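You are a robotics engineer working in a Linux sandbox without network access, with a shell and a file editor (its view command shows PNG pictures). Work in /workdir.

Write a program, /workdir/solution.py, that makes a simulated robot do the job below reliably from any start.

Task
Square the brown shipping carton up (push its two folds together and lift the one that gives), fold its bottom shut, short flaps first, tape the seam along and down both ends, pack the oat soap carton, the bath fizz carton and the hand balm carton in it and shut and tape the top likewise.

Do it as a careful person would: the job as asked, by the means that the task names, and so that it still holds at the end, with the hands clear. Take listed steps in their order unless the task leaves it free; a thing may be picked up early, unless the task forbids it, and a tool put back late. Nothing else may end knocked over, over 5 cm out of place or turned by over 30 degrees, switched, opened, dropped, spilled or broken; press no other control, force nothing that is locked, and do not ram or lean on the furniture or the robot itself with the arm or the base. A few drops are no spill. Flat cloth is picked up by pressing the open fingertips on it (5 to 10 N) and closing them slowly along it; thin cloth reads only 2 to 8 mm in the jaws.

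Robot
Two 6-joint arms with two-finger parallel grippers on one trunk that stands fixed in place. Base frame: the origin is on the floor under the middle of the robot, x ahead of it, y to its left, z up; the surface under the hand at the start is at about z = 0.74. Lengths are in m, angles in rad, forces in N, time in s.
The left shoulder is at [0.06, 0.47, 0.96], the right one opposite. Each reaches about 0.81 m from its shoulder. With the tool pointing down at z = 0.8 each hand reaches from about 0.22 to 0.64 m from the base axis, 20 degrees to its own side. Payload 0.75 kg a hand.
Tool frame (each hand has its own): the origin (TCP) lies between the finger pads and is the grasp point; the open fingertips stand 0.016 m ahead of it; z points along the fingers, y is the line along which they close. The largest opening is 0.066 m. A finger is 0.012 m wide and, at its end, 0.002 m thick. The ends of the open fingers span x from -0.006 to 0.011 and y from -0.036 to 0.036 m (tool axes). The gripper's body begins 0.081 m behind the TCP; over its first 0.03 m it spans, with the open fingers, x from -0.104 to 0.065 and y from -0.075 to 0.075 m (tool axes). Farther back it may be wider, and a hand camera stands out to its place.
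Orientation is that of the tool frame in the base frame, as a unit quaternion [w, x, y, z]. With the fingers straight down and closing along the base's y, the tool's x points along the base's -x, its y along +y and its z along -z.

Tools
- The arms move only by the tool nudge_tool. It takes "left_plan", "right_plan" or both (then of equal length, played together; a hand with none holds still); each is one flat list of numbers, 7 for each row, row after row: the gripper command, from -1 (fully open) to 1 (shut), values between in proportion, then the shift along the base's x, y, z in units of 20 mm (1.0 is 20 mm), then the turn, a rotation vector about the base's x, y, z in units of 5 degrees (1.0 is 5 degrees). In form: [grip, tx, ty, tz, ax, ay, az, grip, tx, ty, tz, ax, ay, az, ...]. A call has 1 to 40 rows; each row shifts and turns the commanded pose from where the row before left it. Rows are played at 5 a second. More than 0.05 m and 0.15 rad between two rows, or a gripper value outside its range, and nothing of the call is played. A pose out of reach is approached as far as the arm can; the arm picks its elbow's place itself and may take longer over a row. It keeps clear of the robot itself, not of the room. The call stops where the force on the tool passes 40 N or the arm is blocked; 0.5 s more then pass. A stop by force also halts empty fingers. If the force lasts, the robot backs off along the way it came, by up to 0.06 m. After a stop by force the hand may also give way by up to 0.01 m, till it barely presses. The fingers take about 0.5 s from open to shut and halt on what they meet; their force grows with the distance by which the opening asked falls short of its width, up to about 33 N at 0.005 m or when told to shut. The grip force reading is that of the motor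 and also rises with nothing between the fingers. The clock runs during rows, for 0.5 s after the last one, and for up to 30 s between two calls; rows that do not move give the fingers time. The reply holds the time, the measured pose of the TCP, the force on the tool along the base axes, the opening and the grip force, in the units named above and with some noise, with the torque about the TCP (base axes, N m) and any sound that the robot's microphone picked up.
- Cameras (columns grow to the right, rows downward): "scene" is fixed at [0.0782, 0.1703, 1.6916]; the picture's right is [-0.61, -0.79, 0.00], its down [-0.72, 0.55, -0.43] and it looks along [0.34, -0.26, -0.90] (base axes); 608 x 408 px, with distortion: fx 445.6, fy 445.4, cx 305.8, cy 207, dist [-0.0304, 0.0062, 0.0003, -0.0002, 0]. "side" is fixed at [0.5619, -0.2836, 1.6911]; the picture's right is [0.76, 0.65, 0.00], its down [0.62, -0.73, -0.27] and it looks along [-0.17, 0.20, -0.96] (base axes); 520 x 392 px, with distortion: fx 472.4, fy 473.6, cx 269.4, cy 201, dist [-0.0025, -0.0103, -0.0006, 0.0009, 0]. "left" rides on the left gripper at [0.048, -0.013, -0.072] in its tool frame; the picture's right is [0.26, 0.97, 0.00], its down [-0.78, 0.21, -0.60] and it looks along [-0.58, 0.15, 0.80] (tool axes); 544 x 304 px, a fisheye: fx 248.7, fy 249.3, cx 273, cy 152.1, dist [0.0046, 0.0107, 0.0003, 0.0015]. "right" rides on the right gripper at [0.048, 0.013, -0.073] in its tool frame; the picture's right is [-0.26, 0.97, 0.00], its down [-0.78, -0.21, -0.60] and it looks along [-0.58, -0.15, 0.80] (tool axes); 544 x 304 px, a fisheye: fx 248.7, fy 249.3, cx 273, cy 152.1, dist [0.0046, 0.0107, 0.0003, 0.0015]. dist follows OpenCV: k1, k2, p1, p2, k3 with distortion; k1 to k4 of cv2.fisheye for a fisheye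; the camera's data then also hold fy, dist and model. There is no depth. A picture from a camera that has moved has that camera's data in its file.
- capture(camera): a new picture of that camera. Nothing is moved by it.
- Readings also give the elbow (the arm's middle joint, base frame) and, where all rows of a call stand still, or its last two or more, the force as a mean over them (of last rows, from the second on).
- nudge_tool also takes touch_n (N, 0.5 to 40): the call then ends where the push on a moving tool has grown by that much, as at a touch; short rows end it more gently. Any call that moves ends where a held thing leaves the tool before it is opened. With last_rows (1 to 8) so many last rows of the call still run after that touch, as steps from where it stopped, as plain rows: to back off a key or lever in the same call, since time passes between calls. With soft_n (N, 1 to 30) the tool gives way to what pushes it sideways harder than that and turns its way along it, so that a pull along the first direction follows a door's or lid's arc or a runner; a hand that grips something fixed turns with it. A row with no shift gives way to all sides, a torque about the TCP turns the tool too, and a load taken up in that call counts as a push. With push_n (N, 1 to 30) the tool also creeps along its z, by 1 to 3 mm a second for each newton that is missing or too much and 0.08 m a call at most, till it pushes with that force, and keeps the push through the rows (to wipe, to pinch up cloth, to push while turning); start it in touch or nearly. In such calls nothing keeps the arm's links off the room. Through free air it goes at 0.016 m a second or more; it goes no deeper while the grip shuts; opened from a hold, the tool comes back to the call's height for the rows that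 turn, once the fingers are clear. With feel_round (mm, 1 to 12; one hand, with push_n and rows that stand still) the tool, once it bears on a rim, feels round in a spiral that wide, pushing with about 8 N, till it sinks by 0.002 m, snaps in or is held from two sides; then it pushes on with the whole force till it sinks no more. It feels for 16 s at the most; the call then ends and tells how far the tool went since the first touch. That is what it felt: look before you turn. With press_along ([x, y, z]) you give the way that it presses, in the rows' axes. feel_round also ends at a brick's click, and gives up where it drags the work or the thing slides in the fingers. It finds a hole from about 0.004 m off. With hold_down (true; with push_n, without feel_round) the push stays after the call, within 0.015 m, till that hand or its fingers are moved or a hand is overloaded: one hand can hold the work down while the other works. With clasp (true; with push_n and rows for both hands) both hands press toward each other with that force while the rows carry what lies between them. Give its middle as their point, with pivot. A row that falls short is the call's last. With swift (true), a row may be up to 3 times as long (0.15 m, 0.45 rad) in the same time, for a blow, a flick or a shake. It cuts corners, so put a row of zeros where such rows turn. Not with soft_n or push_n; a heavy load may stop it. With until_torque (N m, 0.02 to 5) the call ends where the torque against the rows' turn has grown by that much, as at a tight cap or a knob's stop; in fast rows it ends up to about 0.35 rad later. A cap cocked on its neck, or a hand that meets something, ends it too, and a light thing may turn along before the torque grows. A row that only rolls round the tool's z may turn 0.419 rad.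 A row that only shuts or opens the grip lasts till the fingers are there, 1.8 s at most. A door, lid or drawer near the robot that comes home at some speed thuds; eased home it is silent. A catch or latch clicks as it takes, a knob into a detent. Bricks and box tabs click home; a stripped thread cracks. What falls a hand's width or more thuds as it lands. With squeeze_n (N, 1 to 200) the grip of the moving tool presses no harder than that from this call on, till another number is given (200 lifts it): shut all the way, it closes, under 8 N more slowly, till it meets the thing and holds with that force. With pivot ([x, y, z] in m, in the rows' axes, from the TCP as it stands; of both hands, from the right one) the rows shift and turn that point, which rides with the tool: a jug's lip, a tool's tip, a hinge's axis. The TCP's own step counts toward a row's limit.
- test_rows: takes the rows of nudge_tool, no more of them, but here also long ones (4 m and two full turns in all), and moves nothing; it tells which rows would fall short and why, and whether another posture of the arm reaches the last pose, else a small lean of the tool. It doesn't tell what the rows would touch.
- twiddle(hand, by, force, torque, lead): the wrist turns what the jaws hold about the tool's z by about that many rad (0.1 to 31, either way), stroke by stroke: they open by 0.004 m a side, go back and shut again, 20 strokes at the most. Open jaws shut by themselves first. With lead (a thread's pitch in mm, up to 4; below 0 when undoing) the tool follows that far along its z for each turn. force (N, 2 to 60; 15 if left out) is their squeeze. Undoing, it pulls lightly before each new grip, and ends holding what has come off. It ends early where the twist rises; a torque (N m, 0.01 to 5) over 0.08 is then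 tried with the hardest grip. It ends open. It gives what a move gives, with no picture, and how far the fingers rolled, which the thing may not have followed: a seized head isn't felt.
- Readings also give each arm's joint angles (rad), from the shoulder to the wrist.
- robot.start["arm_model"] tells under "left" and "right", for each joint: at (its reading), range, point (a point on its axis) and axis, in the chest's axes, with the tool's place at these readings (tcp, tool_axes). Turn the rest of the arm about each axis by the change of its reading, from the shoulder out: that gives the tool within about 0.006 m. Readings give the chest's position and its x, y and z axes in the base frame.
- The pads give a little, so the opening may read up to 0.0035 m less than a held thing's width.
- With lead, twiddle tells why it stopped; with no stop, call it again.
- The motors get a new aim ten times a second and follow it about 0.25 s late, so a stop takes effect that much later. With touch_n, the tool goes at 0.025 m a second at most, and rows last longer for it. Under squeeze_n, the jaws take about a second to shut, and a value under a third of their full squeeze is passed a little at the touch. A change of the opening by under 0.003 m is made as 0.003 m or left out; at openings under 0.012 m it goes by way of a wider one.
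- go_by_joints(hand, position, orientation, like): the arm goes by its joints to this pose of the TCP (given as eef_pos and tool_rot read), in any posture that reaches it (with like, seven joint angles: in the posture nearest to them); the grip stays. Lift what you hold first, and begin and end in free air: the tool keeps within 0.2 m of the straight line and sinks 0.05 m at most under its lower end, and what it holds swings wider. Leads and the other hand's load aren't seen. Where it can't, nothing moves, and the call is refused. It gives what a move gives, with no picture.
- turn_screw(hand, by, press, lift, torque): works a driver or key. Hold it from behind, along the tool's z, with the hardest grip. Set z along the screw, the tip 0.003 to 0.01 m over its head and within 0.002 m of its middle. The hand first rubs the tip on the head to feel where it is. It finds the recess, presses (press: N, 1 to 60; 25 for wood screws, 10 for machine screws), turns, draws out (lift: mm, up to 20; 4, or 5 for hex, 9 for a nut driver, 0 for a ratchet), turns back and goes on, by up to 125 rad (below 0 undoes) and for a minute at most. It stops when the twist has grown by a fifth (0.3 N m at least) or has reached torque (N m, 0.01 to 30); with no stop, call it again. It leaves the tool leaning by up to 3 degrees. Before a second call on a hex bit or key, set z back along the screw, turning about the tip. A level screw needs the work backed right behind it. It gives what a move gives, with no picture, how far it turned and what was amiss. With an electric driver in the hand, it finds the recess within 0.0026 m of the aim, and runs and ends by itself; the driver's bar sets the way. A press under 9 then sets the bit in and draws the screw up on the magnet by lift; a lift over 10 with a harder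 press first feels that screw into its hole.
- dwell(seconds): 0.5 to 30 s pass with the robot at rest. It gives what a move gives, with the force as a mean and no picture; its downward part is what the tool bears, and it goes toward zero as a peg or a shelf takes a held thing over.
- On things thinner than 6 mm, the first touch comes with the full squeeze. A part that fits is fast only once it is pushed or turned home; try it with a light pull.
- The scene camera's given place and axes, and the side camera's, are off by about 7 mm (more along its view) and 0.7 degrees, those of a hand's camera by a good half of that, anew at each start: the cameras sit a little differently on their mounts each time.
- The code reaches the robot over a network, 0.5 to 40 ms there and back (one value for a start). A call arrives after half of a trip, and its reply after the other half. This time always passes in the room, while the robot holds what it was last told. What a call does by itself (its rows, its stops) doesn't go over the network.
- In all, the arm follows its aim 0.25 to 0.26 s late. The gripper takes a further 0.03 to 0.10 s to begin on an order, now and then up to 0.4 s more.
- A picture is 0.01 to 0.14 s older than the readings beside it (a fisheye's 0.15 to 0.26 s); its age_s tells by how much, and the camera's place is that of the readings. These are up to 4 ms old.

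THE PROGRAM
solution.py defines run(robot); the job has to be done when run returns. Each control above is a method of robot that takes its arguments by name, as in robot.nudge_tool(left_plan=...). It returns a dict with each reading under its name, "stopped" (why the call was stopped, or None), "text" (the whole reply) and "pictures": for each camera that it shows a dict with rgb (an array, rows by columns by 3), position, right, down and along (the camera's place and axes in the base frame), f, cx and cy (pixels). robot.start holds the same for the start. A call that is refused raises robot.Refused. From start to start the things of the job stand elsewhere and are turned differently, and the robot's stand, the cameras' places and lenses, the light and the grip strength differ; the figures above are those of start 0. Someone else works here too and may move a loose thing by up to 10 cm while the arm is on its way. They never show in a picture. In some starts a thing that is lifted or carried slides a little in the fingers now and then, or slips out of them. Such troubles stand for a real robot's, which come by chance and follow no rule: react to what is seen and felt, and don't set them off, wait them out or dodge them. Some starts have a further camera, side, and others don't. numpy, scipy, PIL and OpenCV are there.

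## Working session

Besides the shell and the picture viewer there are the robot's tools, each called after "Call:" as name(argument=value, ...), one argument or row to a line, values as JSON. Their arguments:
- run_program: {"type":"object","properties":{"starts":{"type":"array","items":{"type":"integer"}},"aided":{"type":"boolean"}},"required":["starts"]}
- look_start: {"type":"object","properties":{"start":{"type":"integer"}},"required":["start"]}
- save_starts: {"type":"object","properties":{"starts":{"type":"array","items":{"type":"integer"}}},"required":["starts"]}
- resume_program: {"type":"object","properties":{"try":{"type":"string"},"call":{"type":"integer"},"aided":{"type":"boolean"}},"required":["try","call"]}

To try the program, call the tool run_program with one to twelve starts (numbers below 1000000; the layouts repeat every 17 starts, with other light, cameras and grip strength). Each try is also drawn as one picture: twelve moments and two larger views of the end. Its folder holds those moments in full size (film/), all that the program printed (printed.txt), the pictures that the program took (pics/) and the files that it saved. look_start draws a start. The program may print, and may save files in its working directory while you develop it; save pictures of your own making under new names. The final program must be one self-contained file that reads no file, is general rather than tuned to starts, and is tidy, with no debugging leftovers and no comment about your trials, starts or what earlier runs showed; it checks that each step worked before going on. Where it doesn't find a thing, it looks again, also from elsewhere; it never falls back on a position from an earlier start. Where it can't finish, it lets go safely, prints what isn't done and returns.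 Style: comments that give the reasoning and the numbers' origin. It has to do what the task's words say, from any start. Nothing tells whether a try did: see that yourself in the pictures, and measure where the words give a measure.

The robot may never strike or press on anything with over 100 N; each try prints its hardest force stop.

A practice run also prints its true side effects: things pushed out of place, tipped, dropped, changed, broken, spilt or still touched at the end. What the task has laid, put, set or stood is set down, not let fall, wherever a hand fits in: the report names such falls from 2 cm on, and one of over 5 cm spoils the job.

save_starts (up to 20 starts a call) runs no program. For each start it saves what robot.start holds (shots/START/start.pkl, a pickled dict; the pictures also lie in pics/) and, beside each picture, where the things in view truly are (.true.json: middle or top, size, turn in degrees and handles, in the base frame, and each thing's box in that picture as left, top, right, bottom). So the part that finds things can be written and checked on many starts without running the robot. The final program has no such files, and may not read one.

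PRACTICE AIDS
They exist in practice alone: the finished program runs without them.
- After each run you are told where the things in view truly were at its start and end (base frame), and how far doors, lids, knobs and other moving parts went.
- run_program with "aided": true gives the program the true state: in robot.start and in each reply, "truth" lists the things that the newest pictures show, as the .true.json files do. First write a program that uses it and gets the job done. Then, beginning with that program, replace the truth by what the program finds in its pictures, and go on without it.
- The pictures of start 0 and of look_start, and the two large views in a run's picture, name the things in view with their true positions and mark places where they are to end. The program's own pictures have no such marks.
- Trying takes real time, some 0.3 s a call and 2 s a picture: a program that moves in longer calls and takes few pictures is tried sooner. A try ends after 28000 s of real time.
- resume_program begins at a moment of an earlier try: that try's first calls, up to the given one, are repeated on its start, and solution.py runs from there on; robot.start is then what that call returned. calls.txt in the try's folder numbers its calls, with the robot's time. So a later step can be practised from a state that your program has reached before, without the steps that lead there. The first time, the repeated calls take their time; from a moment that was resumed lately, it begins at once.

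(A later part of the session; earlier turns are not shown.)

```bash
cd /workdir && ls && ls src dev && wc -l src/* && cat src/10_geometry.py src/20_arm.py
```

```text
build.py
dev
fm
lg
mont.py
pics
runs
shots
solution.py
src
st
start0
t0.py
t1.py
v
vv
dev:
__pycache__
bot.py
cal.py
cal8.npy
calT8.npy
chk.py
col.py
drv.py
dry.py
edge.py
fitm.py
fitm2.py
gun.py
hooks.py
kin.py
lay.py
lay2.py
layouts.pk
ld.py
opt1.py
prog.py
proto.py
s1.py
sfm.py
sim.py
sites.py
sv.py
tcal.py
tg.py
vis.py

src:
10_geometry.py
20_arm.py
30_camera.py
40_vision.py
50_things.py
55_cell.py
60_moving.py
62_squaring.py
64_flaps.py
66_taping.py
  135 src/10_geometry.py
  371 src/20_arm.py
  170 src/30_camera.py
  179 src/40_vision.py
  179 src/50_things.py
  178 src/55_cell.py
   79 src/60_moving.py
  135 src/62_squaring.py
  101 src/64_flaps.py
   27 src/66_taping.py
 1554 total
import itertools
from dataclasses import dataclass, field, replace
from functools import partial

import cv2
import numpy as np
from scipy.ndimage import gaussian_filter, maximum_filter
from scipy.spatial import cKDTree
from scipy.spatial.transform import Rotation

# ======================================================================================
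# Geometry. Lengths are in metres, angles in radians, forces in newtons.
# ======================================================================================

DEG = np.pi / 180
X, Y, Z = np.eye(3)
TABLE = 0.74  # the calibration is shifted so that the table top lies exactly here


class Trouble(Exception):
    """A step did not work; the text says what was seen or felt."""


def vec(*numbers):
    return np.array(numbers, float)


def length(v):
    return np.linalg.norm(v, axis=-1)


def unit(v):
    return v / length(v)[..., None]


def wrapped(angle, period=2 * np.pi):
    return (angle + period / 2) % period - period / 2


def turned(rotation_vector):
    return Rotation.from_rotvec(rotation_vector).as_matrix()


def turn_of(R):
    return Rotation.from_matrix(R).as_rotvec()


def turn_about(k, angle):
    """The turn about axis k, for one angle or an array of them."""
    R = np.zeros(np.shape(angle) + (3, 3))
    R[..., k, k], R[..., k - 1, k - 2], R[..., k - 2, k - 1] = 1, np.sin(angle), -np.sin(angle)
    R[..., k - 1, k - 1] = R[..., k - 2, k - 2] = np.cos(angle)
    return R


Rx, Ry, Rz = (partial(turn_about, k) for k in range(3))


def axes_from(z, x):
    """Axes with the given z, and x as near to the given one as can be."""
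    z = unit(z)
    x = unit(x - z * (x @ z))
    return np.column_stack([x, np.cross(z, x), z])


DOWN = axes_from(-Z, -X)


def slanted(heading, slant, spin=0.0):
    """Tool axes for fingers that slant from straight down toward `heading` (degrees).

    Without spin the fingers close along a level line; at 90 degrees, in the upright plane.
    """
    return Rz(heading * DEG) @ Ry(-slant * DEG) @ DOWN @ Rz(spin * DEG)


@dataclass(frozen=True)
class Frame:
    """A place and three axes. Called with local coordinates, it gives the point."""

    p: np.ndarray
    R: np.ndarray

    def __call__(self, *local):
        return self.p + self.R @ local

    def __matmul__(self, other):
        return Frame(self(*other.p), self.R @ other.R)

    def inverse(self):
        return Frame(-self.R.T @ self.p, self.R.T)

    def local(self, points):
        return (points - self.p) @ self.R

    def world(self, points):
        return points @ self.R.T + self.p

    @property
    def yaw(self):
        return np.arctan2(self.R[1, 0], self.R[0, 0])


def on_table(x, y, yaw, height=0.0):
    return Frame(vec(x, y, TABLE + height), Rz(yaw))


BASE = Frame(np.zeros(3), np.eye(3))


class Block:
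    """A cuboid between two corners that are given in a frame."""

    def __init__(self, low, high, frame=BASE):
        self.half = np.subtract(high, low) / 2
        self.frame = Frame(frame(*(low + self.half)), frame.R)

    def distance(self, points):
        """From each point to the surface; below zero inside."""
        d = np.abs(self.frame.local(points)) - self.half
        return length(np.maximum(d, 0)) + np.minimum(d.max(-1), 0)

    def skin(self, spacing=0.016):
        """Points all over the surface."""
        ticks = [np.linspace(-1, 1, int(2 * h / spacing) + 2) for h in self.half]
        grid = np.array(list(itertools.product(*ticks)))
        return self.frame.world(grid[np.abs(grid).max(1) == 1] * self.half)


def clearance(points, blocks):
    """The least distance of the points from the blocks; exact only under 0.05 m."""
    low, high = points.min(0), points.max(0)
    middle, radius = (low + high) / 2, length(high - low) / 2
    near = [b for b in blocks if b.distance(middle) < radius + 0.05]
    return min([0.05] + [b.distance(points).min() for b in near])
# ======================================================================================
# The arms
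# ======================================================================================

# Link lengths and joint ranges are those of robot.start["arm_model"]. The reading's third
# joint is fixed at zero and left out. All poses in this program are of the fingertips.
UPPER_ARM = vec(0.0595, 0, 0.3)
FOREARM, WRIST_TO_TIP, TCP_TO_TIP = 0.3, 0.216, 0.016
CRANK = np.arctan2(UPPER_ARM[0], UPPER_ARM[2])
LOWEST = vec(-3.054, -1.815, CRANK + 10 * DEG, -3.054, -1.833, -3.054)  # elbow never straight
HIGHEST = vec(3.054, 1.222, 3.107, 3.054, 2.199, 3.054)
SWING = vec(0.5, 0.5, 0.4, 0.2, 0.2, 0.12)  # about how far the hand moves for each joint's radian
WIDEST = 0.066

# The joints act as springs with dry friction. STIFFNESS (N m per rad) is the force reading
# over the joints' lag; DRAG is the lag that is left after a move in free air.
STIFFNESS = vec(68, 220, 260, 54, 86, 13)
DRAG = vec(0.2, 0.5, 0.4, 0.1, 0.2, 0.1) * DEG
SAG = 8.0  # the arms also droop as if this weight hung from the wrist

# The right gripper, measured in pictures, in mm from the fingertips along the tool's axes.
# The left one is its mirror image.
GRIPPER = np.vstack([Block(vec(*low) / 1000, vec(*high) / 1000).skin() for low, high in (
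    ((-35, -75, -118), (30, 75, -97)),     # finger rail
    ((30, 0, -114), (65, 28, -78)),        # hand camera
    ((-42, -25, -151), (20, 25, -116)),    # motor
    ((-122, -28, -154), (-40, 28, -114)),  # bracket with a second, larger camera
    ((-30, -36, -231), (30, 36, -151)))])  # wrist
# One finger: a chisel of 12 x 2 mm that swells to 56 x 26 mm over its first 54 mm.
FINGER = np.array([(side * (0.006 + 0.022 * swell), back * (0.002 + 0.024 * swell), -depth)
                   for depth in np.arange(0, 0.098, 0.009)
                   for swell in [min(1, depth / 0.054)]
                   for side in (-1, 0, 1) for back in (0, 1)])
SLEEVE = 0.028 * Rz(np.arange(8) * np.pi / 4) @ X  # a ring round the forearm

# Where the hand cameras nominally sit, in the same axes (from the cameras' own data).
MOUNT = {"left": Frame(vec(0.048, -0.013, -0.089), turned([-0.544, -0.419, 1.264])),
         "right": Frame(vec(0.048, 0.013, -0.089), turned([-0.448, -0.583, 1.760]))}


@dataclass(frozen=True)
class Aim:
    """What a hand is to do: fingertip place, tool axes, opening, and a force to exert."""

    tip: np.ndarray
    R: np.ndarray
    gap: float = 0.0
    push: np.ndarray = field(default_factory=lambda: np.zeros(3))

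    def but(self, **changes):
        return replace(self, **changes)

    def shifted(self, step):
        return replace(self, tip=self.tip + step)

    def toward(self, other, part):
        return Aim(self.tip + part * (other.tip - self.tip),
                   turned(part * turn_of(other.R @ self.R.T)) @ self.R,
                   self.gap + part * (other.gap - self.gap),
                   self.push + part * (other.push - self.push))

    def within(self, frame, swivel=0.0, spin=0.0):
        """This aim was given in `frame`; the same in the base frame. The hand may also be
        turned (degrees) about the upright through its tips, and about its own axis."""
        R = Rz(swivel * DEG) @ self.R @ Rz(spin * DEG) if swivel or spin else self.R
        return Aim(frame(*self.tip), frame.R @ R, self.gap, frame.R @ self.push)


class Arm:
    """One arm: its kinematics, its calibration, its last readings and its last order."""

    def __init__(self, name):
        self.name = name
        self.side = 1 if name == "right" else -1  # also the end of the carton that it works at
        self.shoulder = vec(0.06, -0.47 * self.side, 0.96)
        # Six joint offsets, the camera's shift and turn on its mount, the base's shift.
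        self.errors = np.zeros(15)
        self.slack = np.zeros(6)    # -1 to 1: which way each joint's friction last resisted
        self.bias = np.zeros(6)     # correction of place and turn, found by `Rig.trim`
        self.contact = np.zeros(3)  # where an aim's force acts, in the tool's axes
        self.load = None            # (middle in the tool's axes, weight) of a held thing
        self.held = None            # points on a held thing, in the tool's axes
        self.aim = self.wanted = self.ordered = None
        self.angles = self.residue = self.force = self.gap = None

    # ---- kinematics

    def links(self, q, nominal=False):
        """Fingertip frame, then a point on each joint's axis and that axis."""
        shoulder = self.shoulder if nominal else self.shoulder + self.errors[12:]
        upper = Rz(self.side * q[0]) @ Ry(q[1])
        fore = upper @ Ry(q[2])
        rolled = fore @ Rz(self.side * q[3])
        R = rolled @ Ry(q[4]) @ Rz(self.side * q[5])
        elbow = shoulder + upper @ UPPER_ARM
        wrist = elbow + FOREARM * fore[:, 2]
        points = np.array([shoulder, shoulder, elbow, elbow, wrist, wrist])
        axes = np.array([self.side * Z, upper[:, 1], upper[:, 1], self.side * fore[:, 2],
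                         rolled[:, 1], self.side * R[:, 2]])
        return Frame(wrist + WRIST_TO_TIP * R[:, 2], R), points, axes

    def jacobian(self, q, point):
        _, points, axes = self.links(q)
        return np.vstack([np.cross(axes, point - points).T, axes.T])

    def solve(self, tip, R, bend=1):
        """Joint angles for one pose or many. `bend` is the sign of the wrist's bend."""
        x, y, z = np.moveaxis(tip - WRIST_TO_TIP * R[..., 2] - self.shoulder - self.errors[12:], -1, 0)
        upper, out = length(UPPER_ARM), np.hypot(x, y)
        cosine = (out ** 2 + z ** 2 - upper ** 2 - FOREARM ** 2) / (2 * upper * FOREARM)
        elbow = np.arccos(np.clip(cosine, -1, 1))
        waist = np.arctan2(y, x)
        lift = np.arctan2(out, z) - np.arctan2(FOREARM * np.sin(elbow), upper + FOREARM * np.cos(elbow))
        M = Ry(-lift - elbow) @ Rz(-waist) @ R
        return np.stack([self.side * waist, lift - CRANK, elbow + CRANK,
                         self.side * np.arctan2(bend * M[..., 1, 2], bend * M[..., 0, 2]),
                         bend * np.arccos(np.clip(M[..., 2, 2], -1, 1)),
                         self.side * np.arctan2(bend * M[..., 2, 1], -bend * M[..., 2, 0])], -1)

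    def room(self, q):
        """The least angle left to a joint's end, or to a straight wrist (which is singular)."""
        read = q - self.errors[:6]
        return min(np.min(read - LOWEST), np.min(HIGHEST - read), np.min(np.abs(read[..., 4])))

    def best_bend(self, aims):
        """The room along a path, and the bend that gives it. A joint that jumps has none."""
        tips, turns = np.array([a.tip for a in aims]), np.array([a.R for a in aims])
        paths = {bend: self.solve(tips, turns, bend) for bend in (1, -1)}
        return max((-1 if (np.abs(np.diff(q, axis=0)) > np.pi / 2).any() else self.room(q), bend)
                   for bend, q in paths.items())

    def shape(self, q, gap, bare=0.0):
        """Points on forearm, gripper and what it holds, without the fingers' first `bare` m."""
        hand, (_, _, elbow, _, wrist, _), axes = self.links(q)
        finger = FINGER[FINGER[:, 2] <= -bare] + gap / 2 * Y
        own = [GRIPPER * (1, self.side, 1), finger, finger * (1, -1, 1)]
        if self.held is not None:
            own.append(self.held)
        ring = SLEEVE @ axes_from(axes[3], axes[2]).T
        forearm = np.linspace(elbow, wrist, 12)[:, None] + ring
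        return np.vstack([hand.world(np.vstack(own)), forearm.reshape(-1, 3)])

    # ---- readings

    def take(self, reply):
        self.angles = np.delete(reply[self.name + "_joint angles"], 2)
        tcp = self.links(self.angles, nominal=True)[0](0, 0, -TCP_TO_TIP)
        self.residue = reply[self.name + "_eef_pos"] - tcp  # the place is read more finely
        self.force = np.array(reply[self.name + "_wrist_force"])
        self.gap = reply[self.name + "_width"]

    @property
    def q(self):
        return self.angles + self.errors[:6]

    @property
    def frame(self):
        hand = self.links(self.q)[0]
        return Frame(hand.p + self.residue, hand.R)

    @property
    def tip(self):
        return self.frame.p

    @property
    def bend(self):
        return 1 if self.wanted[4] >= 0 else -1

    def accept_pose(self):
        """After a stop, the robot's order is the pose that the arm has reached."""
        self.aim = Aim(self.tip, self.frame.R, self.aim.gap if self.aim else min(self.gap, WIDEST))
        self.wanted, self.ordered = self.q, self.links(self.angles, nominal=True)[0]
        self.bias, self.slack = np.zeros(6), np.zeros(6)

    # ---- orders

    def order(self, aim, bend=None):
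        """The joint angles and the pose to ask for, so that the true hand does `aim`."""
        tip, R = aim.tip + self.bias[:3], turned(self.bias[3:]) @ aim.R
        q = min((self.solve(tip, R, b) for b in ([bend] if bend else [1, -1])),
                key=lambda option: np.abs(option - self.wanted).sum())
        # A force comes from winding the joints' springs up by its torque. The robot takes a
        # lag of 0.13 rad for a blocked arm.
        forces = [(self.contact, aim.push), (-WRIST_TO_TIP * Z, SAG * Z)]
        if self.load:
            forces.append((self.load[0], self.load[1] * Z))
        torque = sum(force @ self.jacobian(q, tip + R @ point)[:3] for point, force in forces)
        q = q + np.clip(torque / STIFFNESS, -0.105, 0.105)
        # Friction changes sides within the first quarter of a degree of a joint's move.
        self.slack = np.clip(self.slack + (q - self.wanted) / (0.25 * DEG), -1, 1)
        self.aim, self.wanted = aim, q
        angles = q - self.errors[:6] + self.slack * DRAG
        self.ordered = self.links(angles, nominal=True)[0]
        return angles, self.ordered


def listed(way):
    return way if isinstance(way, list) else [way]


def tcp_of(frame):
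    return frame(0, 0, -TCP_TO_TIP)


class Rig:
    """Both arms, and the blocks that they have to keep clear of."""

    def __init__(self, robot):
        self.robot = robot
        self.left, self.right = self.arms = Arm("left"), Arm("right")
        self.sounds = ""
        self.random = np.random.default_rng(0)
        # The robot's platform overhangs the table, 0.1 m higher, up to x = 0.183.
        self.things = {"table": [Block((0, -1, 0.5), (1.2, 1, TABLE))],
                       "platform": [Block((-0.25, -0.65, 0.77), (0.186, 0.65, 0.842))]}
        for arm in self.arms:
            arm.take(robot.start)
            arm.accept_pose()

    def blocks(self, *without):
        return [b for name, blocks in self.things.items() if name not in without for b in blocks]

    def other(self, arm):
        return self.left if arm is self.right else self.right

    def call(self, control, **arguments):
        try:
            reply = getattr(self.robot, control)(**arguments)
        except self.robot.Refused as why:
            for arm in self.arms:
                arm.accept_pose()
            raise Trouble(f"the robot refused a move: {why}") from None
        if "left_eef_pos" in reply:
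            for arm in self.arms:
                arm.take(reply)
        self.sounds += "".join(line for line in reply["text"].split("\n") if "heard" in line)
        return reply

    def move(self, ways, step=0.02, turn=5 * DEG, rest=1, stops=(), **options):
        """Lead one hand or both through aims, {arm: aim or list of aims}, in straight lines.

        A row takes 0.2 s, so `step` and `turn` set the speed. Returns why the robot stopped,
        if that is among the expected `stops`; any other stop is trouble.
        """
        ways = {arm: [arm.aim] + listed(way) for arm, way in ways.items()}
        rows = []
        for legs in zip(*(zip(way, way[1:]) for way in ways.values())):
            count = 1 + int(max(max(length(b.tip - a.tip) / step, length(turn_of(b.R @ a.R.T)) / turn,
                                    length(b.push - a.push) / 3) for a, b in legs) - 1e-6)
            rows += [[a.toward(b, (k + 1) / count) for a, b in legs] for k in range(count)]
        rows += rows[-1:] * rest
        while rows:
            plans = {arm: [] for arm in ways}
            while rows and max(map(len, plans.values())) < 7 * 34:  # at most 40 rows a call
                self.add_row(plans, rows.pop(0))
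            reply = self.call("nudge_tool", **{a.name + "_plan": p for a, p in plans.items()}, **options)
            for arm in ways:
                if reply["stopped"] or f"{arm.name} hand out of reach" in reply["text"]:
                    arm.accept_pose()
            if reply["stopped"]:
                if any(expected in reply["stopped"] for expected in stops):
                    return reply["stopped"]
                raise Trouble(reply["stopped"])
        return None

    @staticmethod
    def add_row(plans, aims):
        """One row for each hand, in nudge_tool's units; cut up if it is longer than allowed."""
        steps = []
        for arm, aim in zip(plans, aims):
            before = arm.ordered
            after = arm.order(aim)[1]
            steps.append((tcp_of(after) - tcp_of(before), turn_of(after.R @ before.R.T)))
        count = 1 + int(max(max(length(shift) / 0.045, length(turn) / 0.14) for shift, turn in steps))
        for plan, aim, (shift, turn) in zip(plans.values(), aims, steps):
            grip = np.clip(1 - 2 * aim.gap / WIDEST, -1, 1)
            plan += [float(n) for n in (grip, *shift / count / 0.02, *turn / count / (5 * DEG))] * count

    def trim(self, *arms, tries=2, within=0.0015, only=None):
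        """Correct the orders by what the hands still miss; along one direction if `only`."""
        for _ in range(tries):
            todo = []
            for arm in arms:
                miss = np.r_[arm.aim.tip - arm.tip, turn_of(arm.aim.R @ arm.frame.R.T)]
                if only is not None:
                    miss = np.r_[only * (miss[:3] @ only), 0, 0, 0]
                if length(miss[:3]) > within or length(miss[3:]) > 1 * DEG:
                    arm.bias = arm.bias + miss
                    todo.append(arm)
            if not todo:
                return
            self.move({arm: arm.aim for arm in todo}, rest=2)

    def bear(self, arm, normal):
        """In contact the surface decides where the tips are. Move the order along its normal
        to there, so that the hand presses with just the force of its aim."""
        for _ in range(3):
            beyond = (arm.tip - arm.aim.tip - arm.bias[:3]) @ normal
            if abs(beyond) > 0.0007:
                arm.bias = arm.bias + np.r_[beyond * normal, 0, 0, 0]
                self.move({arm: arm.aim}, rest=2)

    def grip(self, arm, gap, **options):
        self.move({arm: arm.aim.but(gap=gap)}, rest=2, stops=("held thing",), **options)

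    # ---- moves through free air

    def travel(self, arm, aim, bend=None):
        """Take a hand to an aim by its joints, round whatever is in the way."""
        if abs(aim.gap - arm.aim.gap) > 0.002 and arm.held is None:
            self.move({arm: arm.aim.but(gap=aim.gap)}, rest=0)
        bends = [bend] if bend else sorted((1, -1), key=lambda b: b != arm.bend)
        goals = [q for q in (arm.solve(aim.tip, aim.R, b) for b in bends) if arm.room(q) > 0]
        if not goals:
            raise Trouble(f"the {arm.name} hand cannot reach {aim.tip.round(2)}")
        route = self.route(arm, goals[0], aim.gap)
        arm.bias = np.zeros(6)
        for start, end in zip(route, route[1:]):
            # Short legs keep go_by_joints on the line in joint space that was checked.
            legs = 1 + int(np.max(np.abs(end - start) / vec(45, 45, 45, 100, 70, 200) / DEG))
            for q in np.linspace(start, end, legs + 1)[1:]:
                hand = arm.links(q)[0]
                angles, ordered = arm.order(Aim(hand.p, hand.R, aim.gap), 1 if q[4] >= 0 else -1)
                reply = self.call("go_by_joints", hand=arm.name, position=tcp_of(ordered).tolist(),
                                  orientation=np.roll(Rotation.from_matrix(ordered.R).as_quat(), 1).tolist(),
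                                  like=np.insert(angles, 2, 0).tolist())
                if reply["stopped"]:
                    arm.accept_pose()
                    raise Trouble(reply["stopped"])

    def route(self, arm, goal, gap):
        """Joint angles from here to `goal`: straight if that is free, else over random stations."""
        blocks, other = self.blocks(), self.other(arm)
        neighbour = cKDTree(other.shape(other.q, other.gap))

        def free(q):
            points = arm.shape(q, gap)
            return min(clearance(points, blocks), neighbour.query(points, distance_upper_bound=0.05)[0].min())

        start = arm.solve(arm.aim.tip, arm.aim.R, arm.bend)
        ends = [(q, free(q) - 0.003) for q in (start, goal)]

        def passable(a, b):
            # 25 mm of room, but less near an end that has less itself.
            line = np.linspace(a, b, 3 + int(np.abs(b - a) @ SWING / 0.025))
            return all(free(q) >= min([0.025] + [room + 0.03 * np.abs(q - end).max() for end, room in ends])
                       for q in self.random.permutation(line))

        def station(near, scatter):
            hand = arm.links(near)[0]
            q = arm.solve(hand.p + self.random.uniform(0.03, 0.2) * Z, hand.R, 1 if near[4] >= 0 else -1)
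            return q + scatter * self.random.normal(size=6) * vec(0.3, 0.2, 0.2, 0.4, 0.3, 0.4)

        if passable(start, goal):
            return [start, goal]
        trees = [[start]], [[goal]]
        for attempt in range(600):
            grown, facing = trees[attempt % 2], trees[1 - attempt % 2]
            branch = grown[self.random.integers(len(grown))]
            q = station(branch[-1], min(1.5, attempt / 40))
            if len(branch) < 4 and arm.room(q) > 3 * DEG and passable(branch[-1], q):
                grown.append(branch + [q])
                for match in sorted(facing, key=len)[:8]:
                    if passable(q, match[-1]):
                        return (branch + [q] + match[::-1])[::1 if attempt % 2 == 0 else -1]
        raise Trouble(f"no free way for the {arm.name} hand")

    def park(self, *arms):
        """High up and out at the side, where a hand is in nobody's way."""
        for arm in arms:
            self.travel(arm, Aim(vec(0.3, -0.45 * arm.side, 1.03), DOWN, arm.aim.gap), bend=1)
```

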